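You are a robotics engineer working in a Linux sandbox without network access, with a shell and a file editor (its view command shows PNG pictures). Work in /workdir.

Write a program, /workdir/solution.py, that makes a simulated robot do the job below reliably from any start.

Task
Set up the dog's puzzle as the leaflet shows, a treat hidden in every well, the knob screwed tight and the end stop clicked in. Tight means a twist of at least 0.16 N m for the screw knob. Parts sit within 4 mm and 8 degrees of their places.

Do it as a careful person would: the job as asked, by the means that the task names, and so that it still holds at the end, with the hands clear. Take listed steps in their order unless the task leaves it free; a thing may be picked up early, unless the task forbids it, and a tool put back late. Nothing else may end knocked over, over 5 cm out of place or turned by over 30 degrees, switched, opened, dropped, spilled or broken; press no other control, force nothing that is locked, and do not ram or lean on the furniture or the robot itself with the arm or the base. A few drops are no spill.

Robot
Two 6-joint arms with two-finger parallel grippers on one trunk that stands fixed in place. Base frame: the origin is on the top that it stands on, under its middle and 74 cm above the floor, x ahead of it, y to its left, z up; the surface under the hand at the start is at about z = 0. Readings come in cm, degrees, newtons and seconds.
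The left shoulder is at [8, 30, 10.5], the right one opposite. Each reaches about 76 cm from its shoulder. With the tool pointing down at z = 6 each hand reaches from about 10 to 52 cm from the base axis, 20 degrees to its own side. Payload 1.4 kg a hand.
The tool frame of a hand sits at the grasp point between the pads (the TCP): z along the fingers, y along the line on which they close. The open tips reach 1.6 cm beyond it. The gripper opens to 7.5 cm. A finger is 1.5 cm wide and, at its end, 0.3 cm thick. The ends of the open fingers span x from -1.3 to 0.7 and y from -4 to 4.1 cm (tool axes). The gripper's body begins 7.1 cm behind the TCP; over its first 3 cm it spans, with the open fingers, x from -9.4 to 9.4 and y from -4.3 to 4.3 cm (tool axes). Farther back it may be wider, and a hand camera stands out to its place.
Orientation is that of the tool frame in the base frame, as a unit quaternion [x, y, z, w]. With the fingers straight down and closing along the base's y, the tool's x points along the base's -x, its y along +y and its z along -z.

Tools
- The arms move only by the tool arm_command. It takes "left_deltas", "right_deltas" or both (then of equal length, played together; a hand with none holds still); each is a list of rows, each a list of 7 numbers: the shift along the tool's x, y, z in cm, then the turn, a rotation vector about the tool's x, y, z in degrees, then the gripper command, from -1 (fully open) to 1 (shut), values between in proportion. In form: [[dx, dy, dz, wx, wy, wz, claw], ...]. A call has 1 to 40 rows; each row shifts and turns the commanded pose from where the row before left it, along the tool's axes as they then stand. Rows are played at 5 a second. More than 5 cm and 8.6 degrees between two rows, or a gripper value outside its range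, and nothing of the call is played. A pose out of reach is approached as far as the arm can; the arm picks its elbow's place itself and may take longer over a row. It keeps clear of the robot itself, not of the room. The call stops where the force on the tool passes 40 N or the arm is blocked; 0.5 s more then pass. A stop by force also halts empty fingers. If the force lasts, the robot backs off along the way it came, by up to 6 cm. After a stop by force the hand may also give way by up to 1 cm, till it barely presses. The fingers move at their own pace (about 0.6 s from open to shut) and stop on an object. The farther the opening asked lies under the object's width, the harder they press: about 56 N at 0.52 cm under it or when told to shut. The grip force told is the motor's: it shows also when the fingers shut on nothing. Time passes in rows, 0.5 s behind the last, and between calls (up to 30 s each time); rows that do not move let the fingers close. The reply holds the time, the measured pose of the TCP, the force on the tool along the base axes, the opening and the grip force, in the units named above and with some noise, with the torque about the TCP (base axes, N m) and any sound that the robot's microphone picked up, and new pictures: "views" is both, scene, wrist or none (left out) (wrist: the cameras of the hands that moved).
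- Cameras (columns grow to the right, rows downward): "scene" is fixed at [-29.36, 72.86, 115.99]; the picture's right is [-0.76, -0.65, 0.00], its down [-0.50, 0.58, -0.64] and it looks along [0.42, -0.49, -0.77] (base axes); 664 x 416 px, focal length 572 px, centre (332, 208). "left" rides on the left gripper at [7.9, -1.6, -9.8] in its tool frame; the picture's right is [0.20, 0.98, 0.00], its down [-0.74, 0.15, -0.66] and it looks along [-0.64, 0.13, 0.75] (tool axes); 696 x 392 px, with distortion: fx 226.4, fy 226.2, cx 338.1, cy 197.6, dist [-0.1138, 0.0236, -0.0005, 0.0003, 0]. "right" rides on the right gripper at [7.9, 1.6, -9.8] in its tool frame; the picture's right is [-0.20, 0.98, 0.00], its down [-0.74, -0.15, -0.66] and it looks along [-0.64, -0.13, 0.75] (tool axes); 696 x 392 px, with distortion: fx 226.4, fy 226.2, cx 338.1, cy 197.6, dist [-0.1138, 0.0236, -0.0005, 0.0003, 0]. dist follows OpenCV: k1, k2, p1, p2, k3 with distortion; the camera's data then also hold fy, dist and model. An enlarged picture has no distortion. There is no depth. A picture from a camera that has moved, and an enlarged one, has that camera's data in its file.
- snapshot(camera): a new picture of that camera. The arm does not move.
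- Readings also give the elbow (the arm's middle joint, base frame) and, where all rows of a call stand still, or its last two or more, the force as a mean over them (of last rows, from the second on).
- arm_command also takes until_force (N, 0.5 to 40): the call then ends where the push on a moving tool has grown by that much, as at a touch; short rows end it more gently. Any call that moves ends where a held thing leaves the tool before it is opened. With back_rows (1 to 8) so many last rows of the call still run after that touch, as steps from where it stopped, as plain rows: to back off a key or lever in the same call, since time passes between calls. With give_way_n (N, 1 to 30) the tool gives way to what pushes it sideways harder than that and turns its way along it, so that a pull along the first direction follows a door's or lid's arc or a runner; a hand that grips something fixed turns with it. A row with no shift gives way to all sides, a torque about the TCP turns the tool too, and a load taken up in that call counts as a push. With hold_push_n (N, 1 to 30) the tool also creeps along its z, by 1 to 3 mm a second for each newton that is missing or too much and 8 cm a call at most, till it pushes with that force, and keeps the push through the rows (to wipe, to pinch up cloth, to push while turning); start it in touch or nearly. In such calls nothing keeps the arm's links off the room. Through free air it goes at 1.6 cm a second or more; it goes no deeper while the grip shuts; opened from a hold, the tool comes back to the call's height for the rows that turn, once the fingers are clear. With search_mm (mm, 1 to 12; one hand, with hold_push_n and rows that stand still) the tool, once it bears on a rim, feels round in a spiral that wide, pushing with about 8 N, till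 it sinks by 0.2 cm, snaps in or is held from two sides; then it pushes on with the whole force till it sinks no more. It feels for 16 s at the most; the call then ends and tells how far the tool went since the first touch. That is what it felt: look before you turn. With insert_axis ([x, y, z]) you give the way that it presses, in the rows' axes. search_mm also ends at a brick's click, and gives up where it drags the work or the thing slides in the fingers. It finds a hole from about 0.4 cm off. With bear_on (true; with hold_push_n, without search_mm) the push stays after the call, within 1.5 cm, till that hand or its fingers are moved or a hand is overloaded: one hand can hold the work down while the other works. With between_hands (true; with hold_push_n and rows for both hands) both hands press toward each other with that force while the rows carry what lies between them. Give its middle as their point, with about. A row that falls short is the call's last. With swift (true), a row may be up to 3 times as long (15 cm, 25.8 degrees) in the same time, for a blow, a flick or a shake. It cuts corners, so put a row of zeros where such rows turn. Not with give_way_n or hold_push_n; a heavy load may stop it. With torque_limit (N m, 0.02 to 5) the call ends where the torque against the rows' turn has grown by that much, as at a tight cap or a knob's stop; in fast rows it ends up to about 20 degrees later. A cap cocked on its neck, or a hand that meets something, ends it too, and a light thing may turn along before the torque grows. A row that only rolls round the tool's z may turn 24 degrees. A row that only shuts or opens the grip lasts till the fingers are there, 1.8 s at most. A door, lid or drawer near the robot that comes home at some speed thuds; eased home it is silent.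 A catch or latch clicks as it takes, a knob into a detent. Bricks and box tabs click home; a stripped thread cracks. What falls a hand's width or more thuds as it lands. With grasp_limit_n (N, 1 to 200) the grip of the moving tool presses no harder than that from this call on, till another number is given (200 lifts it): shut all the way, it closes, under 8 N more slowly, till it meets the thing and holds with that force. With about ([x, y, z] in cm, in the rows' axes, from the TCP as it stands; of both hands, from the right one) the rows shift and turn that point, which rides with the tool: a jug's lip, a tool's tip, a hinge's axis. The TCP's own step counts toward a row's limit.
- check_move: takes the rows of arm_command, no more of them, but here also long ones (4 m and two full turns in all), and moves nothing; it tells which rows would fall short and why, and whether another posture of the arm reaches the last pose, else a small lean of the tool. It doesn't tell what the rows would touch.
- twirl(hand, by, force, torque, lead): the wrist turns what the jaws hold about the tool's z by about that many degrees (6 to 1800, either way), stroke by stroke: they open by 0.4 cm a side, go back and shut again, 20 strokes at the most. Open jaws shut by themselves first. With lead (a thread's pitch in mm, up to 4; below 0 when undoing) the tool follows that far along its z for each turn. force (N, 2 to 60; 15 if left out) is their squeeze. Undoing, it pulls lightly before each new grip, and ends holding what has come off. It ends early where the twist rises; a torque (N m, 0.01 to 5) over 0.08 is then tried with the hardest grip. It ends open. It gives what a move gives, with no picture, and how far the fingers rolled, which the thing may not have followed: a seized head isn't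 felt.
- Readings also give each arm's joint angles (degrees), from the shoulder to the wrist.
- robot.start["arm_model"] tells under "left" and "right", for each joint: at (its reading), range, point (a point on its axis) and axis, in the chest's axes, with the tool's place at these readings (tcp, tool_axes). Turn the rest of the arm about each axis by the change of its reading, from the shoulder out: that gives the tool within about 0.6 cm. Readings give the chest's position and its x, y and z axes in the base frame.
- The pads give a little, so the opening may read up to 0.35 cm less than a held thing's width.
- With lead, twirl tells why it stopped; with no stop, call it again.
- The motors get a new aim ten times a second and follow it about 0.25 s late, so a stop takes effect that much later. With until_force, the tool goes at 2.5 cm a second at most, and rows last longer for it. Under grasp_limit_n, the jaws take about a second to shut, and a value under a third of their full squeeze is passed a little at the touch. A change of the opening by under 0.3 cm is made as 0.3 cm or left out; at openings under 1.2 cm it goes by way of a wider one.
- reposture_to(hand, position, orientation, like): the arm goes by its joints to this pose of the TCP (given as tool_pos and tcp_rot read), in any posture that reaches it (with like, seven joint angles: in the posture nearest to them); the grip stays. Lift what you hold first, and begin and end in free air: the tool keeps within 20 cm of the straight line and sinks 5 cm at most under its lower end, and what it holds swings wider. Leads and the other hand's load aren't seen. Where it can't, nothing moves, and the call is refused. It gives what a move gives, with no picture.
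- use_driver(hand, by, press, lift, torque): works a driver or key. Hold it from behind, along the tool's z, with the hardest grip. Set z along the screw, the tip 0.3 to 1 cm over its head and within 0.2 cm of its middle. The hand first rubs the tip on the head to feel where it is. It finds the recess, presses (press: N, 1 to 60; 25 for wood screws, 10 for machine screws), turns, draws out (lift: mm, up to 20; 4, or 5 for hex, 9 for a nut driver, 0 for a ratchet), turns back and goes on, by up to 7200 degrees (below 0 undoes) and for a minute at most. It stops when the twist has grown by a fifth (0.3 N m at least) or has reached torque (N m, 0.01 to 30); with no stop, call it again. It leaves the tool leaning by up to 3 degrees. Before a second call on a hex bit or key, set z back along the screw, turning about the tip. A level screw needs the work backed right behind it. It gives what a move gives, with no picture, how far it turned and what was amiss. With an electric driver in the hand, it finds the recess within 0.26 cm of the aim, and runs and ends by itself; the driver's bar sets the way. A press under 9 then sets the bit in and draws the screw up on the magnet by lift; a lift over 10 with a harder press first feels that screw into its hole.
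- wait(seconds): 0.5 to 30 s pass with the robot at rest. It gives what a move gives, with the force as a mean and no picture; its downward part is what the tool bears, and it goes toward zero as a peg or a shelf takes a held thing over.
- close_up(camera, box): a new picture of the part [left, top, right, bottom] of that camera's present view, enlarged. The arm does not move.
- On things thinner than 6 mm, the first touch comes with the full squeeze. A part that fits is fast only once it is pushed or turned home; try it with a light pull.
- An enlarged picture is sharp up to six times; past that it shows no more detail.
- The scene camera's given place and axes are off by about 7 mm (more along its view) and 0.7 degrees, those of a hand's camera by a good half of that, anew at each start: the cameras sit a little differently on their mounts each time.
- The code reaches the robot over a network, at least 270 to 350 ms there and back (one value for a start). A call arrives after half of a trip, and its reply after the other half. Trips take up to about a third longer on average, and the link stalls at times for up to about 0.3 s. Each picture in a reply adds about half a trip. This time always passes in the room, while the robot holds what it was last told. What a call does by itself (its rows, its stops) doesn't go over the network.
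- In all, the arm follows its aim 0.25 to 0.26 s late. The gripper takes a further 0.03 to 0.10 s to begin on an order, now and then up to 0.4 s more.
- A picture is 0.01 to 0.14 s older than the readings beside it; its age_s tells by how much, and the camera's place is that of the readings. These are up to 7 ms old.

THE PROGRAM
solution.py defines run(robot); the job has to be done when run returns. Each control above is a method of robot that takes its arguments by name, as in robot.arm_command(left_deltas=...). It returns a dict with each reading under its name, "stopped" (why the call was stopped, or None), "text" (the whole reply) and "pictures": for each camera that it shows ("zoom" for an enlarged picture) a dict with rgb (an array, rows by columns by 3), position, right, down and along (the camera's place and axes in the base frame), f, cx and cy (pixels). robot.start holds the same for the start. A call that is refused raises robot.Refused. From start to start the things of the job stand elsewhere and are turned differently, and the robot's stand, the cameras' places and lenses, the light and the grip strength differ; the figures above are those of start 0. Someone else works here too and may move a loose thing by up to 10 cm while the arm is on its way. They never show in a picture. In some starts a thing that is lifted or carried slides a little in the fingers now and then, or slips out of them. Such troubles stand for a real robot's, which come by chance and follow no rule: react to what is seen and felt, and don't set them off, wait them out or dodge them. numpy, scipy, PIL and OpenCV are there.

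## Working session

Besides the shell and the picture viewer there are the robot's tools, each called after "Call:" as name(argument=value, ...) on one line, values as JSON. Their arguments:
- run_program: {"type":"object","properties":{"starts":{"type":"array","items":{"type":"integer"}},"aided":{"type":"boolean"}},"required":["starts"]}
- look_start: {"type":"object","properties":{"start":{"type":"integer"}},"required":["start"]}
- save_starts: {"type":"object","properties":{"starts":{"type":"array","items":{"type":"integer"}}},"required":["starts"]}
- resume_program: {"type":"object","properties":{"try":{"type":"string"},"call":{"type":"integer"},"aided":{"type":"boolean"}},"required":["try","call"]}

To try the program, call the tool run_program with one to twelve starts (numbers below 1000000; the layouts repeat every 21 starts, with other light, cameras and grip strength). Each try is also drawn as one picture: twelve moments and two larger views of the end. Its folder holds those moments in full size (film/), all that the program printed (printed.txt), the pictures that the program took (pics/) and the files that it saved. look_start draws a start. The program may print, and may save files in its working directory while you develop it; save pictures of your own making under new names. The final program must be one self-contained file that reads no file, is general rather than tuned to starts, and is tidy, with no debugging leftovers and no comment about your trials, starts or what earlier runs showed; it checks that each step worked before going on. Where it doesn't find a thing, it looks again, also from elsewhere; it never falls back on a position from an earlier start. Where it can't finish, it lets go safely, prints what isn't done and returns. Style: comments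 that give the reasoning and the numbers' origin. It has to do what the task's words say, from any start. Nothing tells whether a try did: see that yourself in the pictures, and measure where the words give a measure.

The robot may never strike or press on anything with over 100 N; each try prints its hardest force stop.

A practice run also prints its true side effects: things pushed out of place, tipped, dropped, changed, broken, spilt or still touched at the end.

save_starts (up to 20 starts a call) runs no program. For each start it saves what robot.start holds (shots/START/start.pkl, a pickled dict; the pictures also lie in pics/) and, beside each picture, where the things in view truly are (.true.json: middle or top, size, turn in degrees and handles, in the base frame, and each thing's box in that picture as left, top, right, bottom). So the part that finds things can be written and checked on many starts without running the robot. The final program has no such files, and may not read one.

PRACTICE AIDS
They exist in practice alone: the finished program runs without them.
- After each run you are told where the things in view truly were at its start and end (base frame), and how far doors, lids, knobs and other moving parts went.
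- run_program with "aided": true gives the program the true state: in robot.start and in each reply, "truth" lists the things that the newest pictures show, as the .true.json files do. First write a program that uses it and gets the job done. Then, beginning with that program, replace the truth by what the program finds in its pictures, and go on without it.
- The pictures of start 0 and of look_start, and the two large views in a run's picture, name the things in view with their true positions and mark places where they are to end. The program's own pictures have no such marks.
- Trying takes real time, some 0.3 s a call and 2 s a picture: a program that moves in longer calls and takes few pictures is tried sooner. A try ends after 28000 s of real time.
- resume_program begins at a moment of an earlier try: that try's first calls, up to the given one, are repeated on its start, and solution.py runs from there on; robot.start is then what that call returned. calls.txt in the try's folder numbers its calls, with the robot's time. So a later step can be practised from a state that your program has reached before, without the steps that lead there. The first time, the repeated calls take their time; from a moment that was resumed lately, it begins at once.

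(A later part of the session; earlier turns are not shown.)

```bash
cd /workdir && cat src/a_geom.py src/b_parts.py src/d_arm.py
```

```text
import itertools
from dataclasses import dataclass
from functools import cache, cached_property, partial

import cv2
import numpy as np
from scipy.spatial.transform import Rotation


# ---------------------------------------------------------------------------
# Geometry. Lengths are cm, angles degrees, poses 4 x 4 matrices.
# ---------------------------------------------------------------------------

def rx(a):
    c, s = np.cos(np.radians(a)), np.sin(np.radians(a))
    return np.array([[1, 0, 0], [0, c, -s], [0, s, c]])


def ry(a):
    c, s = np.cos(np.radians(a)), np.sin(np.radians(a))
    return np.array([[c, 0, s], [0, 1, 0], [-s, 0, c]])


def rz(a):
    c, s = np.cos(np.radians(a)), np.sin(np.radians(a))
    return np.array([[c, -s, 0], [s, c, 0], [0, 0, 1]])


def pose(R=None, p=(0, 0, 0)):
    T = np.eye(4)
    T[:3, 3] = p
    if R is not None:
        T[:3, :3] = R
    return T


def shift(x=0.0, y=0.0, z=0.0):
    return pose(None, (x, y, z))


def inv(T):
    return pose(T[:3, :3].T, -T[:3, :3].T @ T[:3, 3])


def apply(T, points):
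    return np.asarray(points, float) @ T[:3, :3].T + T[:3, 3]


def from_step(x):
    """The pose of a step [shift, rotation vector], as in a row of arm_command."""
    return pose(cv2.Rodrigues(np.radians(np.asarray(x[3:6], float)))[0], x[:3])


def to_step(T):
    return np.r_[T[:3, 3], Rotation.from_matrix(T[:3, :3]).as_rotvec(degrees=True)]


def adjoint(T):
    """Carries a small step made in the frame T into the frame that T is given in."""
    R, (x, y, z) = T[:3, :3], np.radians(T[:3, 3])
    return np.block([[R, np.array([[0, -z, y], [z, 0, -x], [-y, x, 0]]) @ R],
                     [np.zeros((3, 3)), R]])


def spread(*sigmas):
    return np.diag(np.square(np.array(sigmas, float)))


def norm(v):
    return np.linalg.norm(v, axis=-1)


def unit(v):
    return v / np.maximum(norm(v), 1e-9)[..., None]


def wrap(angle, period=360.0):
    return (angle + period / 2) % period - period / 2


def bearing(v):
    return np.degrees(np.arctan2(v[1], v[0]))


def yaw_of(T):
    return bearing(T[:2, 0])


def lean_of(T):
    return np.degrees(np.arccos(np.clip(T[2, 2], -1, 1)))


def ring(radius, z, centre=(0, 0), n=48):
    a = np.arange(n) * 2 * np.pi / n
    return np.c_[centre[0] + radius * np.cos(a), centre[1] + radius * np.sin(a), np.full(n, z)]


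def turned(*profile, centre=(0, 0), n=48):
    """The corners of a convex turned piece, from its (radius, height) pairs."""
    return np.vstack([ring(r, z, centre, n) for r, z in profile])


def block(xs, ys, zs):
    return np.array(list(itertools.product(xs, ys, zs)), float)



def between(a, b, step):
    """From a to b in even steps of at most `step` in any coordinate, without a itself."""
    n = int(np.abs(b - a).max() / step) + 1
    return [a + (b - a) * (k + 1) / n for k in range(n)]


# ---------------------------------------------------------------------------
# The puzzle's measures, from fitting these shapes to close-ups (good to about 0.03 cm).
# The board's frame lies on the table under its middle, x toward the channel's open end;
# a part's frame lies under its foot.
# ---------------------------------------------------------------------------

TOP = 3.3
WELL_RADIUS, WELL_FLOOR = 2.09, 1.25
POST = np.array([-9.8, 0.0])
SHOULDER, POST_TIP, PITCH = 6.62, 7.9, 0.125
CHANNEL_Y, RAIL_TOP, LIP_TOP, CHANNEL_MOUTH = -4.72, 4.2, 4.6, 15.6
DISC_WELLS = [POST + 4.7 * rz(a)[:2, 0] for a in (90, 210, 330)]
RING_WELLS = {c: np.array([3.0 + 6.3 * i, 5.2]) for i, c in enumerate(('red', 'green', 'yellow'))}
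SLIDE_WELLS = [np.array([4.0, CHANNEL_Y]), np.array([9.45, CHANNEL_Y])]
WELLS = DISC_WELLS + SLIDE_WELLS + list(RING_WELLS.values())
STOP_HOLE = np.array([14.25, CHANNEL_Y])
SMALL_HOLE = 5.5 * rz(30)[:2, 0]
PEG_HOLE = POST + SMALL_HOLE

SLAB = block((-19, 19), (-10, 10), (0, TOP))
FITTINGS = [block((0.4, 1.27), CHANNEL_Y + np.array([-3.4, 3.4]), (TOP, LIP_TOP)),
            turned((0.6, TOP), (0.6, SHOULDER), centre=POST, n=12),
            turned((0.4, SHOULDER), (0.4, POST_TIP), centre=POST, n=12)]
for side in (-1, 1):
    FITTINGS += [block((1.27, 19), CHANNEL_Y + side * np.array([2.58, 3.4]), (TOP, RAIL_TOP)),
                 block((1.27, 12.2), CHANNEL_Y + side * np.array([1.97, 3.4]), (RAIL_TOP, LIP_TOP))]

RACK_TOP, TRAY_FLOOR, TRAY_RIM = 2.0, 0.4, 0.9


def rod(radius, foot, top, bevel=0.0, centre=(0, 0), n=48):
    """A cylinder whose upper edge is rounded by `bevel`."""
    edge = [(radius - bevel * (1 - np.cos(a)), top - bevel * (1 - np.sin(a)))
            for a in np.linspace(0, np.pi / 2, 4 if bevel else 1)]
    return turned((radius, foot), *edge, centre=centre, n=n)


@dataclass(eq=False)
class Part:
    """A kind of loose part."""

    name: str
    colour: str
    pieces: list          # convex pieces, each as its corners
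    width: float          # between the pads
    tips: float           # how far above its foot the fingertips hold it
    squeeze: float        # N
    period: float = 0     # it looks the same after this turn; 0 if it is round
    flats: float = 0      # it can be gripped at every such turn; 0 if at any
    face: float = 0       # the height of its widest flat face, if that shows a sharp edge
    holes: tuple = ()     # radius, height and centre of each hole's upper rim
    perch: tuple = ()     # the colour of what it may lie on other than the table, and its foot's height there
    tumbles: tuple = ()   # turns about x at which it comes to rest after a fall

    def __post_init__(self):
        self.corners = np.vstack(self.pieces)
        self.height = self.corners[:, 2].max()
        self.radius = norm(self.corners[:, :2]).max()
        self.opening = self.width + 1.8
        # The poses in which it may lie on a floor, and how readily each is believed.
        self.rests = [(np.eye(4), 1.0)]
        self.rests += [(pose(rx(a), [0, 0, -(self.corners @ rx(a)[2]).min()]), 0.92) for a in self.tumbles]


# The treat is a biscuit, so it is held with less than the 7 N that dent soft food.
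TREAT = Part('treat', 'treat',
             [rod(0.51, 0, 1.35, centre=(x, y), n=20) for x in (-1.185, 1.185) for y in (-0.42, 0.42)]
             + [block((-1.185, 1.185), (-0.55, 0.55), (0, 1.35))],
             width=1.8, tips=0.6, squeeze=4, period=180, flats=180, face=1.35, perch=('white', TRAY_FLOOR))
STOPPERS = {c: Part(c + ' stopper', c,
                    [rod(1.95, 0, 0.6), turned((2.55, 0.62), (2.55, 1.13), (0.9, 1.73)),
                     rod(0.9, 1.7, 2.73), rod(1.195, 2.73, 3.89, 0.2)],
                    width=2.4, tips=2.3, squeeze=35) for c in RING_WELLS}
SLIDES = {c: Part(c + ' slide', c,
                  [block((-2.67, 2.67), (-2.47, 2.47), (0.02, 0.79)), rod(0.89, 0.79, 3.2, 0.2)],
                  width=1.8, tips=1.3, squeeze=35, period=180, face=0.79) for c in ('blue', 'orange')}
END_STOP = Part('end stop', 'white', [rod(0.7, 0, 1.05), rod(2.0, 1.05, 1.93), rod(0.9, 1.93, 3.95, 0.2)],
                width=1.8, tips=2.2, squeeze=45, face=1.93, perch=('wood', RACK_TOP - 1.05))
SPACER = Part('spacer ring', 'white', [rod(1.6, 0, 0.5)], width=3.2, tips=0.08, squeeze=25, face=0.5,
              holes=((0.65, 0.5, (0, 0)),), perch=('wood', RACK_TOP))
DISC = Part('disc', 'teal', [rod(7.58, 0, 1.0, n=96), rod(1.5, 1.0, 2.8)], width=3.0, tips=1.25, squeeze=35,
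            period=360, face=1.0, holes=((1.9, 1.0, (0, -4.7)), (0.59, 1.0, SMALL_HOLE), (0.65, 2.8, (0, 0))))
KNOB = Part('screw knob', 'black',
            [np.vstack([turned((1.6, 0), (1.6, 1.73), n=10), turned((0.9, 1.92), (0.1, 2.0), n=10)])],
            width=3.05, tips=0.35, squeeze=20, period=36, flats=36)
PEG = Part('locking peg', 'purple',
           [rod(0.485, 0, 2.52), np.vstack([ring(0.75, 2.52), rod(0.895, 2.66, 4.6, 0.15)])],
           width=1.8, tips=2.9, squeeze=35)
PARTS = [TREAT, *STOPPERS.values(), *SLIDES.values(), END_STOP, SPACER, DISC, KNOB, PEG]


@dataclass(eq=False)
class Goal:
    """Where a part belongs, in the board's frame."""

    part: Part
    spot: np.ndarray
    foot: float
    rims: tuple           # heights at which its foot can catch on the way down
    name: str = ''

    def __post_init__(self):
        self.name = self.name or self.part.name
        self.pose = shift(*self.spot, self.foot)
        # A slide is let into the channel's open end; all else goes straight down.
        self.entry = shift(CHANNEL_MOUTH, CHANNEL_Y, TOP) if self.part in SLIDES.values() else self.pose


# In the leaflet's order. It shows the treats lying along the board.
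GOALS = [Goal(TREAT, well, WELL_FLOOR, (TOP,), f'treat in well {k + 1}') for k, well in enumerate(WELLS)]
GOALS += [Goal(STOPPERS[colour], well, TOP - 0.6, (TOP,)) for colour, well in RING_WELLS.items()]
GOALS += [Goal(part, well, TOP, (RAIL_TOP,)) for part, well in zip(SLIDES.values(), SLIDE_WELLS)]
GOALS += [Goal(END_STOP, STOP_HOLE, TOP - 1.05, (TOP,)),
          Goal(SPACER, POST, TOP, (POST_TIP, SHOULDER)),
          Goal(DISC, POST, TOP + 0.5, (POST_TIP, SHOULDER)),
          Goal(KNOB, POST, SHOULDER, (POST_TIP,)),
          Goal(PEG, PEG_HOLE, TOP - 1.0, (TOP + 1.5, TOP))]


# ---------------------------------------------------------------------------
# The hand's measures in the tool frame, likewise from pictures.
# ---------------------------------------------------------------------------

TIP, FINGER_FRONT = 1.6, 0.7
# A finger is a wedge. Its sections: z, x of the back edge, and thickness at the front.
FINGER = [(TIP, -0.39, 0.28), (0.6, -1.3, 0.456), (-1.13, -2.88, 0.75), (-5.25, -5.4, 2.45), (-6.1, -5.4, 2.45)]


def fingers(gap):
    pieces = []
    for side in (-1, 1):
        cuts = [np.array([[back, 0, z], [back, 0.2, z], [0.69, 0, z], [0.69, thick, z]]) for z, back, thick in FINGER]
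        pieces += [(np.vstack(pair) + [0, gap / 2, 0]) * [1, side, 1] for pair in zip(cuts, cuts[1:])]
    return pieces


def hand_body(gap):
    """The gripper's plate and motor, and the carriages that the fingers ride on."""
    return [block((-9.4, 0.9), (-4.8, 4.8), (-9, -6.9)), turned((3, -9), (3, -16), centre=(-4.4, 0), n=12),
            *(block((-9.6, 0.9), (side * gap / 2, side * (gap / 2 + 2.7)), (-8, -5.9)) for side in (-1, 1))]


# The mast between the arms: a round foot, a joint, and a pole that leans back by 20 degrees.
MAST = [rod(5.4, 0, 4), rod(4.2, 4, 10.5)]
MAST += [np.vstack([ring(2.6, z + 5, (0.5 - 0.33 * (z - 11), 0)), ring(2.6, z + 5, (-15, 0))])
         for z in range(10, 45, 5)]

# ---------------------------------------------------------------------------
# The arms: their kinematics, where they truly are, and how to move them.
# ---------------------------------------------------------------------------

class Linkage:
    """Closed-form kinematics from robot.start['arm_model']. The joints are, alike for both arms:
    swing about z, shoulder, elbow and wrist pitch, wrist yaw, and roll."""

    def __init__(self, start, name):
        model = start['arm_model'][name]
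        self.sign = -1 if name == 'left' else 1
        points = np.array(model['point']) + start['chest position']
        q = self.from_readings(model['at'])
        self.base = np.r_[points[0, :2], points[1, 2]]
        local = (points - self.base) @ rz(q[0])
        self.stem = local[1, 0]
        self.upper, self.fore = norm(local[3] - local[1]), norm(local[4] - local[3])
        self.bend = bearing((local[4] - local[3])[::-2]) - q[1] - q[2]
        self.wrist = (local[5] - local[4]) @ ry(q[1:4].sum())[:, 2]
        self.tip = np.zeros(3)
        self.tip = apply(inv(self.tool(q)), np.array(model['tcp']) + start['chest position'])
        ends = np.array([self.from_readings(end) for end in np.array(model['range']).T])
        self.low, self.high = ends.min(0), ends.max(0)

    def from_readings(self, j):
        return np.array([self.sign * j[0], j[1], j[3], j[4], self.sign * (j[5] - 90), self.sign * j[6]])

    def chain(self, q):
        """The joints' places and axes, and the tool's pose."""
        R = rz(q[0])
        shoulder = self.base + R[:, 0] * self.stem
        elbow = shoulder + R @ ry(q[1])[:, 2] * self.upper
        wrist = elbow + R @ ry(q[1] + q[2] + self.bend)[:, 2] * self.fore
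        pitched = R @ ry(q[1] + q[2] + q[3])
        hub = wrist + pitched[:, 2] * self.wrist
        hand = pitched @ rx(q[4]) @ rz(q[5])
        return (np.array([self.base, shoulder, elbow, wrist, hub, hub]),
                np.array([R[:, 2], R[:, 1], R[:, 1], R[:, 1], pitched[:, 0], hand[:, 2]]),
                pose(hand, hub + hand @ self.tip))

    def tool(self, q):
        return self.chain(q)[2]

    def joints(self, T):
        """The elbow-up posture for a tool pose, whatever the joints' limits; None if too far."""
        hub = T[:3, 3] - T[:3, :3] @ self.tip - self.base
        swing = bearing(hub)
        R = rz(swing).T @ T[:3, :3]
        pitch = np.degrees(np.arctan2(R[0, 2], R[2, 2])) % 360
        v = rz(swing).T @ hub - ry(pitch)[:, 2] * self.wrist - [self.stem, 0, 0]
        c = (v @ v - self.upper ** 2 - self.fore ** 2) / (2 * self.upper * self.fore)
        if abs(c) > 1:
            return None
        fold = np.arccos(c)
        shoulder = bearing(v[::-2]) - bearing([self.upper + self.fore * c, self.fore * np.sin(fold)])
        elbow = np.degrees(fold) - self.bend
        return np.array([swing, shoulder, elbow, pitch - shoulder - elbow,
                         np.degrees(np.arcsin(-R[1, 2])), bearing(R[1, 1::-1])])

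    def weight_torques(self, q):
        """N m about each joint, from rough masses (kg) of the links and the hand."""
        places, axes, T = self.chain(q)
        centres = np.array([places[1:3].mean(0), places[2:4].mean(0), places[3:5].mean(0),
                            apply(T, [-3.5, 0, -10])])
        masses = np.array([1.5, 1.0, 0.5, 1.0]) * (np.arange(4) >= np.array([0, 0, 1, 2, 3, 3])[:, None])
        lever = masses @ centres - masses.sum(1)[:, None] * places
        return 0.098 * (lever[:, 0] * axes[:, 1] - lever[:, 1] * axes[:, 0])


class Calibration:
    """A Kalman filter over the board's place and each arm's reading errors.

    An arm's true pose is its read one with: an offset at each joint, flex under the arm's weight,
    backlash against the last motion, a base that stands a little off, and a local rest that fades
    as the arm moves on. The camera's mount error comes on top. Every view of the board measures
    their sum, and every view of the fingers the mount."""

    OFFSET, FLEX, LASH, BASE, LOCAL, MOUNT = (slice(6 * i, 6 * i + 6) for i in range(6))
    MEAN = np.array([[0, .4, 0, 0, 0, 0], [0, .04, .07, .5, .6, .6], [-.15, -.04, 0, -.02, -.02, -.05],
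                     [0] * 6, [0] * 6, [0] * 6]).ravel()
    SIGMA = np.array([[.6, .7, .7, 2, 2, 2], [1e-3, .03, .05, .3, .5, .6], [.04] * 6,
                      [.7, .7, .4, .6, .9, .3], [.03, .03, .03, .07, .07, .07], [.35] * 3 + [.4] * 3]).ravel()

    def __init__(self):
        self.x = np.r_[np.zeros(3), self.MEAN, self.MEAN]
        self.P = spread(1, 1, 1, *self.SIGMA, *self.SIGMA)

    @staticmethod
    def span(arm):
        first = 3 if arm.name == 'left' else 39
        return slice(first, first + 36)

    @property
    def board(self):
        return pose(rz(self.x[2]), [*self.x[:2], 0])

    def reset_board(self, x, y, yaw, sigma):
        self.x[:3] = x, y, yaw
        self.P[:3] = self.P[:, :3] = 0
        self.P[:3, :3] = spread(sigma, sigma, 1.5 * sigma)

    def fade(self, arm, travel):
        k = np.arange(len(self.x))[self.span(arm)][self.LOCAL]
        keep = np.exp(-travel / 25)
        self.x[k] *= keep
        self.P[k] *= keep
        self.P[:, k] *= keep
        self.P[k, k] += (1 - keep ** 2) * self.SIGMA[self.LOCAL] ** 2

    def chain(self, arm, q, sense):
        x, link = self.x[self.span(arm)], arm.link
        places, axes, T = link.chain(q + x[self.OFFSET] + x[self.FLEX] * link.weight_torques(q)
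                                     + x[self.LASH] * sense)
        stand = shift(*link.base) @ from_step(x[self.BASE]) @ shift(*-link.base)
        return apply(stand, places), axes @ stand[:3, :3].T, stand @ T @ from_step(x[self.LOCAL])

    def mount(self, arm):
        return arm.mount @ from_step(self.x[self.span(arm)][self.MOUNT])

    def camera(self, arm, q, sense):
        """The camera's true pose, and its step (in its own frame) for a step of each unknown."""
        places, axes, T = self.chain(arm, q, sense)
        C = T @ self.mount(arm)
        back = adjoint(inv(C))
        turns = back @ np.r_[np.radians(np.cross(places, axes)).T, axes.T]
        H = np.zeros((6, len(self.x)))
        H[:, self.span(arm)] = np.c_[turns, turns * arm.link.weight_torques(q), turns * sense,
                                     back @ adjoint(shift(*arm.link.base)), back @ adjoint(T), np.eye(6)]
        return C, H

    def board_seen(self, arm, q, sense):
        """The board's pose in the camera's frame, and its steps likewise."""
        C, H = self.camera(arm, q, sense)
        H = -adjoint(inv(self.board) @ C) @ H
        H[:2, :2], H[5, 2] = rz(-self.x[2])[:2, :2], 1
        return inv(C) @ self.board, H

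    def fingers_seen(self, arm):
        """The tool's pose in the camera's frame, and its steps likewise."""
        H = np.zeros((6, len(self.x)))
        H[:, self.span(arm)][:, self.MOUNT] = -adjoint(self.mount(arm))
        return inv(self.mount(arm)), H

    def surprise(self, predict, fit):
        """The squared Mahalanobis distance of a fit from what was expected."""
        T, H = predict()
        miss = to_step(inv(T) @ fit.T)
        return miss @ np.linalg.solve(np.eye(6) + fit.information @ H @ self.P @ H.T, fit.information @ miss)

    def update(self, predict, fit):
        """Take in a fit of what `predict` gives; iterated, as the first errors are degrees."""
        x0 = self.x.copy()
        for _ in range(3):
            T, H = predict()
            gain = self.P @ H.T @ np.linalg.solve(np.eye(6) + fit.information @ H @ self.P @ H.T,
                                                  fit.information)
            self.x = x0 + gain @ (to_step(inv(T) @ fit.T) + H @ (self.x - x0))
        self.P = self.P - gain @ H @ self.P
        self.P = (self.P + self.P.T) / 2


def upright(position, yaw, lean=0.0, toward=None):
    """A tool pose with the fingers down and the camera looking toward the bearing `yaw`;
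    `lean` tips the fingers toward the bearing `toward`."""
    toward = yaw if toward is None else toward
    return pose(rz(toward) @ ry(-lean) @ rz(yaw - toward) @ ry(180), position)


class Arm:
    """One arm. `q` is its posture as read and `aim` the posture that it is commanded to."""

    OPEN = 7.5
    # Friction leaves each joint short of its command by about this much (degrees).
    FRICTION = np.array([0.12, 0.48, 0.42, 0.32, 0.26, 0.24])

    def __init__(self, robot, name, calibration):
        self.robot, self.name, self.calibration = robot, name, calibration
        self.link = Linkage(robot.start, name)
        self.q = self.link.joints(self.read_pose(robot.start))
        self.aim, self.doubt = self.q.copy(), 0.5
        self.sense = np.zeros(6)
        self.claw, self.gap = -1.0, self.OPEN
        self.held = None
        self.reply = robot.start
        self.lens = View(robot.start['pictures'][name])
        self.lens.white = self.lens.table_colour()
        self.mounts = []
        self.take(robot.start)

    def read_pose(self, reply):
        return pose(Rotation.from_quat(reply[self.name + '_tcp_rot']).as_matrix(), reply[self.name + '_tool_pos'])

    def take(self, reply):
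        """Note a reply's readings."""
        read = self.read_pose(reply)
        q = self.link.joints(read)
        if q is None:
            q = self.link.from_readings(reply[self.name + '_joint angles'])
        moved = q - self.q
        # The gears' play is taken up within about 0.3 degrees.
        self.sense = np.clip(self.sense + np.sign(moved) * np.maximum(np.abs(moved) - 0.05, 0) / 0.15, -1, 1)
        self.calibration.fade(self, np.abs(moved).max())
        self.q, self.reply, self.gap = q, reply, reply[self.name + '_finger_gap']
        if self.name in (reply.get('pictures') or {}) and len(self.mounts) < 12:
            self.mounts.append(inv(read) @ View(reply['pictures'][self.name]).told)
            self.mount = self.mounts[0] @ from_step(np.mean([to_step(inv(self.mounts[0]) @ M)
                                                             for M in self.mounts], 0))
        return moved

    def tool(self, q=None):
        """Where the tool truly is, now or at the readings q."""
        return self.calibration.chain(self, self.q if q is None else q, self.sense)[2]

    def solve(self, T, margin=2.0):
        """The readings at which the tool truly has the pose T; None beyond the joints' limits."""
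        want = q = self.link.joints(T)
        for _ in range(2):
            if q is None or (q < self.link.low - 6).any() or (q > self.link.high + 6).any():
                return None
            got = self.link.joints(self.tool(q))
            q = None if got is None else q + want - got
        if q is None or (q < self.link.low + margin).any() or (q > self.link.high - margin).any():
            return None
        return q

    def command(self, rows, **options):
        reply = self.robot.arm_command(**{self.name + '_deltas': rows}, **options)
        return reply, self.take(reply)

    def still(self, count=1):
        return [[0.0] * 6 + [self.claw]] * count

    def lose_aim(self):
        """After a stop or a call that steers itself, the command is known only from the readings."""
        self.aim, self.doubt = self.q + self.FRICTION * self.sense * 0.5, 1.0

    def follow(self, postures, rest=1, free=True, **options):
        """One row for each posture. Each joint is led by its friction, so that it arrives.
        Returns why the arm stopped, or None."""
        rows, aim, last = [], self.aim, self.q
        for q in postures:
            step = q - last
            led = q + self.FRICTION * np.sign(step)
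            # A joint that need not move keeps its command, or it would be dragged off.
            led = np.where(np.abs(step) > 0.04, led, aim + step)
            led = np.clip(led, self.link.low + 0.3, self.link.high - 0.3)
            delta = to_step(inv(self.link.tool(aim)) @ self.link.tool(led))
            parts = int(max(norm(delta[:3]) / 4.7, norm(delta[3:]) / 8.2)) + 1
            for k in range(parts):
                a, b = (self.link.tool(aim + (led - aim) * j / parts) for j in (k, k + 1))
                rows.append([*map(float, to_step(inv(a) @ b)), self.claw])
            aim, last = led, q
        rows += self.still(rest)
        views = options.pop('views', None)
        before = self.q
        for first in range(0, len(rows), 40):
            extra = {'views': views} if views and first + 40 >= len(rows) else {}
            reply, _ = self.command(rows[first:first + 40], **options, **extra)
            if reply['stopped']:
                self.lose_aim()
                return reply['stopped']
        self.aim = aim
        if len(postures) > 1:
            ending = postures[-1] - postures[max(len(postures) - 3, 0)]
            self.sense = np.where(np.abs(ending) > 0.5, np.sign(ending), self.sense)
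        if free:
            # Where a joint was driven, it rests one friction short of the true command.
            driven = np.abs(aim - last) > 0.9 * self.FRICTION
            driven &= np.abs(last - before) > 0.04
            self.aim = aim + driven * self.doubt * (self.q - last)
            self.doubt = max(0.6 * self.doubt, 0.6)
        return None

    def line(self, T, step=2.0):
        """Postures along the straight way to the true pose T; None if it leaves the arm's reach."""
        start = self.tool()
        delta = to_step(inv(start) @ T)
        n = int(max(norm(delta[:3]) / step, norm(delta[3:]) / 5)) + 1
        postures = [self.solve(start @ from_step(delta * (k + 1) / n), 0.8) for k in range(n)]
        return None if any(q is None for q in postures) else postures

    def grip(self, gap, force=None):
        self.claw = self.claw_for(gap)
        for _ in range(3):
            if not self.command(self.still(2), **({'grasp_limit_n': force} if force else {}))[0]['stopped']:
                break
            self.lose_aim()   # a stop halts the fingers too

    def claw_for(self, gap):
        return float(np.clip(1 - 2 * gap / self.OPEN, -1, 1))

    def view(self, picture=None):
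        """A picture of the hand's camera; a new one if none is given."""
        picture = picture or self.robot.snapshot(camera=self.name)['pictures'][self.name]
        view = View(picture, self.lens.white)
        view.arm, view.sense, view.gap = self, self.sense, self.gap
        view.q = self.link.joints(view.told @ inv(self.mount))
        return self.locate(view)

    def locate(self, view):
        """Give a view the camera's true pose, as well as it is known by now."""
        view.mount = self.calibration.mount(self)
        view.pose = self.calibration.camera(self, view.q, view.sense)[0]
        view.blocked = [apply(inv(view.mount), piece) for piece in fingers(view.gap) + hand_body(view.gap)]
        return view

    def close_up(self, points, pad=12):
        """An enlarged picture of these points; past six times it would show no more."""
        uv = self.lens.pixels(apply(inv(self.tool() @ self.calibration.mount(self)), points))
        size = self.lens.size
        half = size / 2 * np.clip(((np.ptp(uv, axis=0) + 2 * pad) / size).max(), 1 / 6, 0.9)
        middle = np.clip((uv.min(0) + uv.max(0)) / 2, half, size - 1 - half)
        box = [int(round(v)) for v in (*middle - half, *middle + half)]
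        return self.view(self.robot.close_up(camera=self.name, box=box)['pictures']['zoom'])

    def find_fingers(self, view):
        """Learn how the camera sits on its mount from the outline of the fingers."""
        def edges_of(T):
            edges = outline(fingers(view.gap), T, 'dark', 0.1)
            return edges[edges.point[:, 2] > -4]

        T, H = self.calibration.fingers_seen(self)
        prior = H @ self.calibration.P @ H.T + spread(*[0.03] * 6)
        fit = fit_pose(view, edges_of, T, prior, coarse_pose(view, edges_of, T, prior))
        if fit.share > 0.6:
            # The wedge is only modelled to about 0.03 cm and 0.4 degrees.
            doubt = spread(0.03, 0.02, 0.03, 0.4, 0.4, 0.4)
            fit.information = np.linalg.solve(np.eye(6) + fit.information @ doubt, fit.information)
            self.calibration.update(lambda: self.calibration.fingers_seen(self), fit)
        return fit.share > 0.6

    def skin(self, q, gap):
        """Points on the fingers, on the rest of the hand, and on the wrist and forearm."""
        places, axes, T = self.calibration.chain(self, q, self.sense)
        tips, body = hand_skin(round(gap, 1), round(self.mount[1, 3], 1))
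        # The wrist's yaw motor sticks out 10.5 cm ahead; it and the forearm are 7 cm thick.
        spine = np.array(between(places[4] + 9 * axes[4], places[4], 2) + between(places[3], places[2], 3))
        links = (spine[:, None] + 3.5 * np.array([axes[3], -axes[3], [0, 0, -1]])).reshape(-1, 3)
        nose = places[4] + 10.5 * axes[4] + 3.5 * np.array([axes[3], -axes[3], T[:3, 2]])
        return apply(T, tips), apply(T, body), np.vstack([links, nose])


@cache
def hand_skin(gap, camera_y):
    def lines(corners, step):
        return [p for a, b in itertools.combinations(corners, 2) for p in [a] + between(a, b, step)]

    def thinned(points, step):
        points = np.array(points)
        return points[np.unique(np.round(points / step), axis=0, return_index=True)[1]]

    tips = [p for piece in fingers(gap) for p in lines(piece, 0.4)]
    # The camera is a 2.4 cm cube on a stalk that comes from the wrist.
    camera = np.array([8.6, camera_y, -10.7])
    body = [p for piece in hand_body(gap) for p in lines(piece, 1.0)]
    body += lines(camera + block(*[(-1.5, 1.5)] * 3), 1.0) + between(camera, np.array([-1.0, 0, -15]), 1.0)
    return np.vstack([thinned(tips, 0.5), *fingers(gap)]), thinned(body, 1.4)
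```

```bash
cd /workdir && cat src/e_world.py src/f_plan.py
```

```text
# ---------------------------------------------------------------------------
# What is where: the board, the loose parts, and what the hands must keep clear of.
# ---------------------------------------------------------------------------

@dataclass(eq=False)
class Thing:
    """A part that was seen: where, how well its shape matched, and from how far."""

    part: Part
    pose: np.ndarray
    quality: float = 1.0
    distance: float = 0.0

    @property
    def middle(self):
        return apply(self.pose, [0, 0, self.part.height / 2])

    def pieces(self, T=np.eye(4)):
        return [apply(T @ self.pose, piece) for piece in self.part.pieces]


def board_features():
    edges = circle_edges(0.78, TOP, STOP_HOLE, 'dark', 20) + circle_edges(0.54, TOP, PEG_HOLE, 'dark', 16)
    for well in DISC_WELLS + SLIDE_WELLS:
        edges += circle_edges(WELL_RADIUS, TOP, well, 'dark')
    for colour, well in RING_WELLS.items():
        edges += circle_edges(2.94, TOP + 0.02, well, colour)
    for s in (-1, 1):
        edges += line_edges((-19, 10 * s, TOP), (19, 10 * s, TOP), (0, s, 0), 'wood')
        edges += line_edges((19 * s, -10, TOP), (19 * s, 10, TOP), (s, 0, 0), 'wood')
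    return edges


class Grid:
    """Square cells over the table; the first index goes with x."""

    LOW, HIGH = np.array([-20.0, -90.0]), np.array([80.0, 90.0])

    def __init__(self, cell):
        self.cell = cell
        self.shape = tuple(np.round((self.HIGH - self.LOW) / cell).astype(int))
        x, y = np.meshgrid(*(low + cell * np.arange(n) for low, n in zip(self.LOW, self.shape)), indexing='ij')
        self.points = np.stack([x, y, 0 * x], -1)

    def index(self, P):
        k = np.clip(np.round((P[..., :2] - self.LOW) / self.cell).astype(int), 0, np.array(self.shape) - 1)
        return k[..., 0], k[..., 1]

    def paint(self, image, corners, value):
        corners = np.round(8 * (corners[:, 1::-1] - self.LOW[::-1]) / self.cell).astype(np.int32)
        cv2.fillConvexPoly(image, cv2.convexHull(corners), float(value), shift=3)

    def disc(self, radius):
        k = np.arange(-round(radius / self.cell), round(radius / self.cell) + 1)
        return (np.hypot(*np.meshgrid(k, k)) <= k[-1] + 0.3).astype(np.uint8)

    def opened(self, mask, radius):
        return cv2.morphologyEx(mask.astype(np.uint8), cv2.MORPH_OPEN, self.disc(radius))


COARSE, FINE = Grid(0.5), Grid(0.25)


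class Heights:
    """How high things stand over the table, with their outlines widened by each margin."""

    MARGINS = (0.25, 0.6, 1.2, 2.0)

    def __init__(self, heights):
        self.widened = [cv2.dilate(heights, FINE.disc(margin)) for margin in self.MARGINS]

    def room(self, points, level):
        return (points[:, 2] - self.widened[level][FINE.index(points)]).min()


class World:
    FEATURES = board_features()

    def __init__(self):
        self.calibration = Calibration()
        self.loose = []    # things in the base frame
        self.placed = []   # things in the board's frame
        # For each cell of the table: was it ever seen bare, and what covers it in the best view?
        self.bare = np.zeros(COARSE.shape, bool)
        self.cover = {name: np.zeros(COARSE.shape, bool) for name in ('wood', 'white', 'red')}
        self.seen_from = np.full(COARSE.shape, np.inf)

    @property
    def board(self):
        return self.calibration.board

    def board_edges(self, view, T, held=None):
        """The board's edges that show: on its far sides, and behind nothing."""
        edges = self.FEATURES
        near_side = ((inv(T)[:3, 3] - edges.point) * edges.out).sum(1) > -0.5
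        edges = edges[~((edges.colour == 'wood') & near_side)]
        pieces = [apply(T, piece) for piece in FITTINGS] + view.blocked
        pieces += [piece for thing in self.placed if thing.part is not TREAT for piece in thing.pieces(T)]
        pieces += held.pieces(inv(view.mount)) if held else []
        return edges[~covered(apply(T, edges.point), pieces, 0.01)]

    def search_board(self, view, doubt):
        """Look for a wooden rectangle amid table, then tell its ends apart by the wells. `doubt` is
        how far off (cm) the view's own pose may put it."""
        points = COARSE.points[::2, ::2] + [0, 0, TOP]
        uv = view.project(points)
        evidence = (view.read(view.maps['wood'], uv) - view.read(view.maps['table'], uv)) * view.sees(points)
        x, y = np.meshgrid(np.arange(-25.0, 26), np.arange(-25.0, 26), indexing='ij')
        best = (-np.inf,)
        for yaw in range(0, 180, 4):
            outside = (np.abs(np.stack([x, y], -1) @ rz(yaw)[:2, :2]) - [19, 10]).max(-1)
            kernel = np.where(outside < 0, 1.0, -1.5 * ((outside > 1) & (outside < 4)))
            score = cv2.filter2D(evidence, -1, kernel, borderType=cv2.BORDER_CONSTANT)
            score[(np.abs(points[..., :2] - [30, 0]) > [22, 45]).any(-1)] = -np.inf
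            best = max(best, (score.max(), yaw, *points.reshape(-1, 3)[score.argmax(), :2]))
        prior = spread(doubt, doubt, 0.3 * doubt, doubt, doubt, 4)
        fits = []
        for yaw in (best[1], best[1] - 180):
            T = inv(view.pose) @ pose(rz(yaw), [*best[2:], 0])
            edges_of = partial(self.board_edges, view, held=view.arm and view.arm.held)
            fits.append(fit_pose(view, edges_of, T, prior, coarse_pose(view, edges_of, T, prior)))
        worse, fit = sorted(fits, key=lambda f: f.count)
        if fit.count < 70 or fit.share < 0.4 or fit.count < 1.3 * worse.count:
            return False
        middle = view.at_height(view.pixels(apply(fit.T, [0, 0, TOP])), TOP)
        self.calibration.reset_board(*middle[:2], yaw_of(view.pose @ fit.T), doubt)
        return True

    def see_board(self, view):
        """Fit the board in a hand's picture and learn from it. True if it was seen, False if it
        isn't where it should be, None if too little of it would show."""
        arm, calibration = view.arm, self.calibration
        predict = partial(calibration.board_seen, arm, view.q, view.sense)
        edges_of = partial(self.board_edges, view, held=arm.held)
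        T, H = predict()
        prior = 2 * H @ calibration.P @ H.T + spread(0.1, 0.1, 0.02, 0.05, 0.05, 0.2)
        fit = fit_pose(view, edges_of, T, prior, reaches=(5, 3, 2))
        if fit.expected < 70:
            return None
        if fit.share < 0.75:
            prior += spread(0.5, 0.5, 0, 0, 0, 1)
            fit = fit_pose(view, edges_of, T, prior, coarse_pose(view, edges_of, T, prior))
        if fit.share < 0.6 or fit.count < 45:
            return False
        if calibration.surprise(predict, fit) > 40:
            calibration.P[:3, :3] += spread(3, 3, 5)   # it has been moved
        calibration.update(predict, fit)
        arm.locate(view)
        return True

    def see_scene(self, view, parts):
        """Take in a picture of the scene camera, with its mounting error taken out by the board."""
        A = adjoint(inv(self.board) @ view.pose)
        prior = A @ spread(0.7, 0.7, 1.2, 0.7, 0.7, 0.7) @ A.T
        T, edges_of = inv(view.pose) @ self.board, partial(self.board_edges, view)
        fit = fit_pose(view, edges_of, T, prior, coarse_pose(view, edges_of, T, prior))
        if fit.share > 0.4:
            view.pose = self.board @ inv(fit.T)
            self.notice(view, parts)

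    def sunk(self, view, points):
        """Which points the camera would have to look through the board's wood to see."""
        points, eye = (apply(inv(self.board), p) for p in (points, view.pose[:3, 3]))
        ray = points[:, None] + unit(eye - points)[:, None] * np.arange(0.2, 4, 0.1)[:, None]
        solid = (ray[..., 2] < TOP) & (norm(ray[..., None, :2] - WELLS).min(-1) > WELL_RADIUS - 0.08)
        for piece in FITTINGS:
            solid |= ((ray > piece.min(0) - 0.05) & (ray < piece.max(0) + 0.05)).all(-1)
        return solid.any(1)

    def on_board(self, point):
        return (np.abs(apply(inv(self.board), point)[:2]) < [19, 10]).all()

    def note_table(self, view):
        distance = norm(COARSE.points - view.pose[:3, 3])
        uv = view.project(COARSE.points)
        seen = view.sees(COARSE.points) & (distance < 3.2 * view.pose[2, 3])
        # Specks of the table's colour also turn up in the leaflet's print.
        table = (seen & (view.read(view.maps['table'], uv) > 0.6)).astype(np.uint8)
        _, labels, sizes, _ = cv2.connectedComponentsWithStats(table, connectivity=4)
        self.bare |= (table > 0) & (sizes[labels, 4] * COARSE.cell ** 2 > 30)
        better = seen & (distance / view.pose[2, 3] < self.seen_from)
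        self.seen_from[better] = distance[better] / view.pose[2, 3]
        for name, mask in self.cover.items():
            mask[better] = view.read(view.maps[name], uv)[better] > 0.5

    def tall(self):
        """The leaflet, the kibble box and whatever else stands at the back: wide stretches where
        the table has never been seen and that reach to its far edge."""
        mask = (~self.bare & (COARSE.points[..., 0] > 38)).astype(np.uint8)
        COARSE.paint(mask, apply(self.board, SLAB * 1.1), 0)
        for thing in self.loose:
            if thing.quality > 0.75 and thing.part in (TREAT, DISC):
                COARSE.paint(mask, ring(thing.part.radius + 3, 0, thing.middle), 0)
        labels = cv2.connectedComponents(COARSE.opened(mask, 3.5))[1]
        core = np.isin(labels, labels[-1]) & (labels > 0)
        # Opening has rounded off the corners.
        return (cv2.dilate(core.astype(np.uint8), COARSE.disc(1.5)) & mask) > 0

    def sightings(self, view, parts):
        """Every blob of the picture that has the colour and the shape of one of these parts."""
        found = []
        for colour in {part.colour for part in parts}:
            mask = ((view.maps[colour] > 0.45) & view.free).astype(np.uint8)
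            # Where two other colours meet, their mix makes thin lines of this one.
            mask = cv2.morphologyEx(mask, cv2.MORPH_OPEN, np.ones((3, 3), np.uint8))
            count, labels, boxes, centres = cv2.connectedComponentsWithStats(mask)
            for k in range(1, count):
                corners = np.array([boxes[k, :2], boxes[k, :2] + boxes[k, 2:4]])
                if boxes[k, 4] < 20:
                    continue
                window = window_round(view, corners, 6 + 0.5 * boxes[k, 2:4].max())
                blob, band = grown(view, labels[window] == k, window)
                matches = [self.match(view, part, blob, band, window, centres[k])
                           for part in parts if part.colour == colour]
                best = max(matches, key=lambda thing: thing.quality if thing else 0)
                if best and best.quality > 0.55:
                    found.append(best)
        return found

    def floors(self, part, point):
        """What a part may lie on near a point: each floor's colour and the foot's height."""
        floors = [('table', 0.0)] + ([part.perch] if part.perch else [])
        return floors + [('wood', TOP)] * bool(self.on_board(point))

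    def perches(self, part):
        """The middles of the things off the board that have the colour of a part's perch."""
        if not part.perch:
            return []
        mask = (self.cover[part.perch[0]] & ~self.bare & ~self.tall()).astype(np.uint8)
        COARSE.paint(mask, apply(self.board, SLAB * 1.15), 0)
        _, _, boxes, centres = cv2.connectedComponentsWithStats(COARSE.opened(mask, 0.5))
        return [COARSE.LOW + COARSE.cell * centres[k, ::-1] for k in 1 + np.argsort(-boxes[1:, 4])[:3]]

    def match(self, view, part, blob, band, window, centre):
        """The pose in which a part covers a blob best, or None if the size is all wrong."""
        distance = norm(view.at_height(centre, 1) - view.pose[:3, 3])
        best = None
        for rest, liking in part.rests:
            if liking < 1 and (distance > 45 or (best and best.quality > 0.8)):
                break
            for colour, floor in self.floors(part, view.at_height(centre, TOP + 0.3)):
                P = shift(z=floor) @ rest
                P = shift(*view.at_height(centre, floor + 1)[:2] - apply(P, [0, 0, part.height / 2])[:2]) @ P
                drawn = sketch(view, part, inv(view.pose) @ P, window).sum()
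                if not (0.3 * drawn < blob.sum() < 2 * drawn and -15 < P[0, 3] < 72 and abs(P[1, 3]) < 85):
                    continue
                # The floor's colour should surround it; a perch is narrow, so less of that will do.
                share = view.maps[colour][window][band].sum() / (band.sum() + 1)
                support = 0.7 + 0.3 * min(share / (0.4 if floor else 0.7), 1)
                middle = shift(*apply(P, [0, 0, part.height / 2]))
                period = part.period if liking == 1 else 360
                for yaw in np.linspace(0, period, int(period / 12) or 1, endpoint=False):
                    Q, quality = match_blob(view, part, blob, window, middle @ pose(rz(yaw)) @ inv(middle) @ P)
                    if not best or quality * liking * support > best.quality:
                        best = Thing(part, Q, quality * liking * support, distance / view.zoom)
        return best

    def notice(self, view, parts):
        """Bring the list of loose things up to date with a picture."""
        self.note_table(view)
        found = self.sightings(view, parts)
        for old in [thing for thing in self.loose if thing.part in parts]:
            sight = view.pose[:3, 3] - old.middle
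            again = [new for new in found if new.part.colour == old.part.colour
                     and norm(np.cross(new.middle - old.middle, unit(sight))) < 1.5 + 0.3 * old.part.radius]
            for new in again[:1]:
                if new.quality + 0.003 * (old.distance - new.distance) > old.quality - 0.1:
                    self.loose.remove(old)
                else:
                    found.remove(new)
            # From steeply above nothing hides it: if its colour isn't there, it has gone.
            if not again and unit(sight)[2] > 0.65 and norm(sight) < 60:
                colour = filled(view, old.part, old.pose)
                if colour is not None and colour < 0.15:
                    self.loose.remove(old)
        tall = self.tall()
        home = [thing.middle for thing in self.placed]
        for new in found:
            local = apply(inv(self.board), new.middle)
            in_well = new.part is TREAT and min(norm(local[:2] - well) for well in WELLS) < WELL_RADIUS
            known = any(norm(local - middle) < 1.5 for middle in home)
            if not (in_well or known or tall[COARSE.index(new.middle)]):
                self.loose.append(new)

    def likeliest(self, part):
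        """The things that may be this part, best first. Pictures on the leaflet match badly
        unless seen from afar, so near sightings count for more."""
        tall = self.tall()
        things = [t for t in self.loose if t.part is part and not tall[COARSE.index(t.middle)]]
        return sorted(things, key=lambda thing: 0.002 * thing.distance - thing.quality)

    def heights(self, without=None):
        """The height map of all but the arms and the thing `without`."""
        tall, hidden = self.tall(), ~self.bare
        # The leaflet leans back by over 20 degrees; the red box stands straight.
        heights = np.minimum(np.cumsum(tall, 0) * COARSE.cell * 2.6 + 1, 40) * tall
        heights[tall & (cv2.dilate(COARSE.opened(self.cover['red'] & hidden, 1), COARSE.disc(3)) > 0)] = 40
        for name, width, height in (('white', 1.5, TRAY_RIM), ('wood', 1.0, RACK_TOP)):
            mask = hidden & self.cover[name]
            if name == 'white':
                mask = cv2.morphologyEx(mask.astype(np.uint8), cv2.MORPH_CLOSE, COARSE.disc(1.5)) & hidden
            heights = np.maximum(heights, height * COARSE.opened(mask, width))
        heights = cv2.resize(heights.astype(np.float32), FINE.shape[::-1], interpolation=cv2.INTER_NEAREST)
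        if without:
            under = np.zeros_like(heights)
            FINE.paint(under, ring(without.part.radius + 1, 0, without.middle), 1)
            foot = apply(without.pose, without.part.corners)[:, 2].min()
            heights[under > 0] = np.minimum(heights[under > 0], max(foot, 0))
        pieces = [apply(self.board, piece) for piece in [SLAB, *FITTINGS]] + MAST
        pieces += [piece for thing in self.placed for piece in thing.pieces(self.board)]
        pieces += [piece for thing in self.loose if thing is not without and thing.quality > 0.62
                   for piece in thing.pieces()]
        stack = np.zeros_like(heights)
        for piece in sorted(pieces, key=lambda piece: piece[:, 2].max()):
            FINE.paint(stack, piece, piece[:, 2].max())
        return Heights(np.maximum(heights, stack))


# ---------------------------------------------------------------------------
# Planning: which hand takes a part and how, and the way there.
# ---------------------------------------------------------------------------

# Grasps differ in yaw and in lean about the closing line, which leaves the pads upright.
# 18 degrees divide both the knob's flats and a half turn; leaning out adds 12 cm of reach.
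YAWS = np.arange(0, 360, 18)
LEANS = (0, 12, 22, 30, -15, -30)


def grasp_pose(part, yaw, lean):
    """The tool's pose in a part's frame: the pads' middle on its axis, the tips at their height."""
    T = upright((0, 0, 0), yaw, lean)
    pad = apply(T, [-0.1, 0, 0.9])
    lowest = apply(T, [[FINGER[0][1], 0, TIP], [FINGER_FRONT, 0, TIP]])[:, 2].min()
    return shift(-pad[0], -pad[1], part.tips - lowest) @ T


def rise_over(part):
    """How far over its grasp the hand waits, with the tips well above the part."""
    return part.height - part.tips + 1.8


def folded(costs, part):
    """The costs of placing a part by each grasp, turned whichever way it looks the same."""
    steps = int(part.period // YAWS[1]) or 1
    return np.min([np.roll(costs, k, -1) for k in range(0, len(YAWS), steps)], 0)


@dataclass
class Plan:
    cost: float
    arm: Arm = None
    grasp: np.ndarray = None    # the tool in the part's frame
    halfway: np.ndarray = None  # where the part is set down for a new grasp, if it has to be


class Planner:
    # The cost of a stance by the widest margin of the height map that it keeps.
    CROWDING = (6.0, 2.0, 0.4, 0.0)

    def __init__(self, world, arms):
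        self.world, self.arms = world, arms
        self.active = arms[0]   # the other one is folded away

    def off_the_arms(self, arm, points):
        """The distance from the own arm's column and from the other, folded arm."""
        return min(norm(points[:, :2] - other.link.base[:2]).min() - (5.8 if other is arm else 9)
                   for other in self.arms)

    def cost(self, arm, T, gap, heights, rise):
        """How awkward a tool pose is; infinite if it or the pose `rise` above it can't be had.
        What is clear of a height map stays clear on the way straight up."""
        q = arm.solve(T, 3)
        high = None if q is None else arm.solve(shift(z=rise) @ T, 2)
        if high is None:
            return np.inf
        tips, body, links = arm.skin(q, gap)
        if self.off_the_arms(arm, np.vstack([tips, body])) < 0:
            return np.inf
        bulk = np.vstack([body, links])
        levels = [k for k in range(4) if heights.room(tips, k) > -0.05 and heights.room(bulk, min(k + 1, 3)) > 0.8]
        if not levels:
            return np.inf
        margin = np.min([q - arm.link.low, arm.link.high - q, high - arm.link.low, arm.link.high - high])
        return self.CROWDING[levels[-1]] + (5 / margin) ** 2 + (q[4] / 30) ** 2 + (q[5] / 90) ** 2

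    def costs(self, part, P, gap, heights, rise, wanted=None):
        """The cost of each arm, lean and yaw for a part at the pose P."""
        costs = np.full((2, len(LEANS), len(YAWS)), np.inf)
        if wanted is None:
            wanted = np.broadcast_to(YAWS % (part.flats or 1) == 0, costs.shape)
        for a, l, y in np.argwhere(wanted):
            T = P @ grasp_pose(part, YAWS[y], LEANS[l])
            costs[a, l, y] = self.cost(self.arms[a], T, gap, heights, rise) + (LEANS[l] / 25) ** 2
        return costs

    def stations(self, goal):
        """The poses that a held part has to take on the board, and how far it hovers above them."""
        poses = [goal.pose] if goal.entry is goal.pose else [goal.entry, goal.pose]
        if goal.part is TREAT:
            poses = [shift(*goal.spot, LIP_TOP)]   # the height map is too coarse for the wells
        if goal.part is KNOB:
            poses += [goal.pose @ pose(rz(turn)) for turn in (-45, 45)]
        return [self.world.board @ P for P in poses], max(goal.rims[0] + 1.5 - poses[0][2, 3], 1)

    def goal_costs(self, goal):
        heights, part, costs = self.world.heights(), goal.part, None
        poses, rise = self.stations(goal)
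        for P in poses:
            more = self.costs(part, P, part.width + 0.8, heights, rise, None if costs is None else costs < np.inf)
            costs = more if costs is None else np.maximum(costs, more)
        if part is KNOB:
            costs[:, 1:] = np.inf   # it is screwed about the tool's own axis
        return folded(costs, part)

    def pick_costs(self, thing):
        part = thing.part
        costs = self.costs(part, thing.pose, part.opening, self.world.heights(thing), rise_over(part))
        for a, l, y in np.argwhere(costs < np.inf):
            # Among equals, stay with the posture that the arm is in.
            T = thing.pose @ grasp_pose(part, YAWS[y], LEANS[l])
            costs[a, l, y] += 0.5 * min(norm(to_step(inv(self.arms[a].tool()) @ T)[3:]) / 20, 1)
        return costs

    def choose(self, part, costs, halfway=None, extra=0.0):
        a, l, y = np.unravel_index(costs.argmin(), costs.shape)
        return Plan(costs.min() + extra, self.arms[a], grasp_pose(part, YAWS[y], LEANS[l]), halfway)

    def free_spots(self, thing, arms):
        """Bare places on the table, the handiest for these arms first."""
        heights = self.world.heights(thing).widened[0][::2, ::2]
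        free = ((heights < 0.3) & self.world.bare).astype(np.uint8)
        room = cv2.distanceTransform(free, cv2.DIST_L2, 5) * COARSE.cell - thing.part.radius
        points = COARSE.points
        reaches = [norm(points[..., :2] - arm.link.base[:2]) for arm in arms]
        rank = sum(((reach - 30) / 10) ** 4 for reach in reaches) - np.minimum(room, 4)
        rank[(room < 1) | (points[..., 0] < 5) | (np.abs(points[..., 1]) > 55)] = np.inf
        while rank.min() < 40:
            spot = points.reshape(-1, 3)[rank.argmin()]
            rank[norm(points - spot) < 5] = np.inf
            yield spot

    def plan(self, thing, placing):
        """The best grasp for a thing, given the costs of placing it. If no grasp serves well at both
        ends, it is set down on the way, to be taken afresh by either hand."""
        part, picking = thing.part, self.pick_costs(thing)
        best = self.choose(part, picking + placing)
        if best.cost < picking.min() + placing.min() + 8 or picking.min() == np.inf:
            return best
        arms = [self.arms[costs.min((1, 2)).argmin()] for costs in (picking, placing)]
        heights = self.world.heights(thing)
        wanted = np.broadcast_to(((picking < np.inf) | (placing < np.inf)).any(-1, keepdims=True), picking.shape)
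        allowed = np.where(YAWS % (part.flats or 1) == 0, 0, np.inf)
        for count, spot in enumerate(self.free_spots(thing, arms)):
            there = self.costs(part, shift(*spot), part.opening, heights, rise_over(part), wanted)
            for k, yaw in enumerate(YAWS):
                by_grasp = np.roll(there, -k, -1) + allowed
                plan = self.choose(part, picking + by_grasp, pose(rz(yaw), spot), (by_grasp + placing).min() + 3)
                best = min(best, plan, key=lambda p: p.cost)
            if count >= (2 if best.cost < 25 else 8):
                break
        return best

    def viewpoint(self, spot):
        """The arm and posture for a look at a spot from above; None if there is none."""
        heights, best = self.world.heights(), (np.inf, None)
        for arm, short, lean, roll in itertools.product(self.arms, (2, 7, 12, -5), (0, 20), (0, -60, 60)):
            yaw = bearing(spot - arm.link.base[:2]) + roll
            T = upright([*spot - short * rz(yaw)[:2, 0], 12], yaw, lean)
            cost = self.cost(arm, T, arm.gap, heights, 1) + abs(short - 2) / 2 + (arm is not self.active)
            best = min(best, (cost, (arm, arm.solve(T))), key=lambda pair: pair[0])
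        return best[1]

    def points(self, arm, q):
        """The hand with its load, and the links behind it."""
        tips, body, links = arm.skin(q, arm.gap)
        load = [apply(arm.tool(q) @ arm.held.pose, arm.held.part.corners[::3])] if arm.held else []
        return np.vstack([tips, body, *load]), links

    def raised(self, arm, q, height):
        """Postures from q straight up, till all of the hand is at that height. Where the arm is
        stretched too far for that, it swings up about its shoulder."""
        postures, T = [q], arm.tool(q)
        rise = height - self.points(arm, q)[0][:, 2].min()
        for z in between(np.zeros(1), np.array([rise]), 2.0) if rise > 0.1 else ():
            q = arm.solve(shift(z=z[0]) @ T, 1)
            if q is None:
                now = arm.tool(postures[-1])[:3, 3]
                swing = np.degrees((T[2, 3] + z[0] - now[2]) / norm((now - arm.link.base)[:2]))
                q = postures[-1] - swing * np.eye(6)[1]
            postures.append(q)
        return postures

    def tucked(self, arm, azimuth, lean=0):
        """The hand drawn in and high up, where it can swing over everything on the table."""
        return arm.link.joints(upright(arm.link.base * [1, 1, 0] + rz(azimuth) @ [24, 0, 15], azimuth, lean))

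    def route(self, arm, goal, without=None):
        """Postures that lead up, across and down to the posture `goal`; None if there is no way."""
        heights = self.world.heights(without)

        def clear(q, level):
            hand, links = self.points(arm, q)
            return (heights.room(np.vstack([hand, links]), level) > 0.3 * level
                    and self.off_the_arms(arm, hand) > 0)

        first, last = self.tucked(arm, arm.q[0]), self.tucked(arm, goal[0])
        detours = ([], [self.tucked(arm, (arm.q[0] + goal[0]) / 2)], [first], [last], [first, last])
        # Every loose part is lower than 4.7 cm, so a hand at 5.8 also clears one that was moved.
        for level, vias, height in itertools.product((3, 2, 1), detours, (5.8, 9.2, 12.5)):
            up, down = self.raised(arm, arm.q, height), self.raised(arm, goal, height)
            corners = [up[-1], *vias, down[-1]]
            across = [q for a, b in zip(corners, corners[1:]) for q in between(a, b, 5)]
            if all(clear(q, level) for q in across):
                # The arm trails its command, so it pauses at the corners.
                return up[1:] + up[1:][-1:] + across + (down[::-1] if len(down) > 1 else [])
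        return None
```

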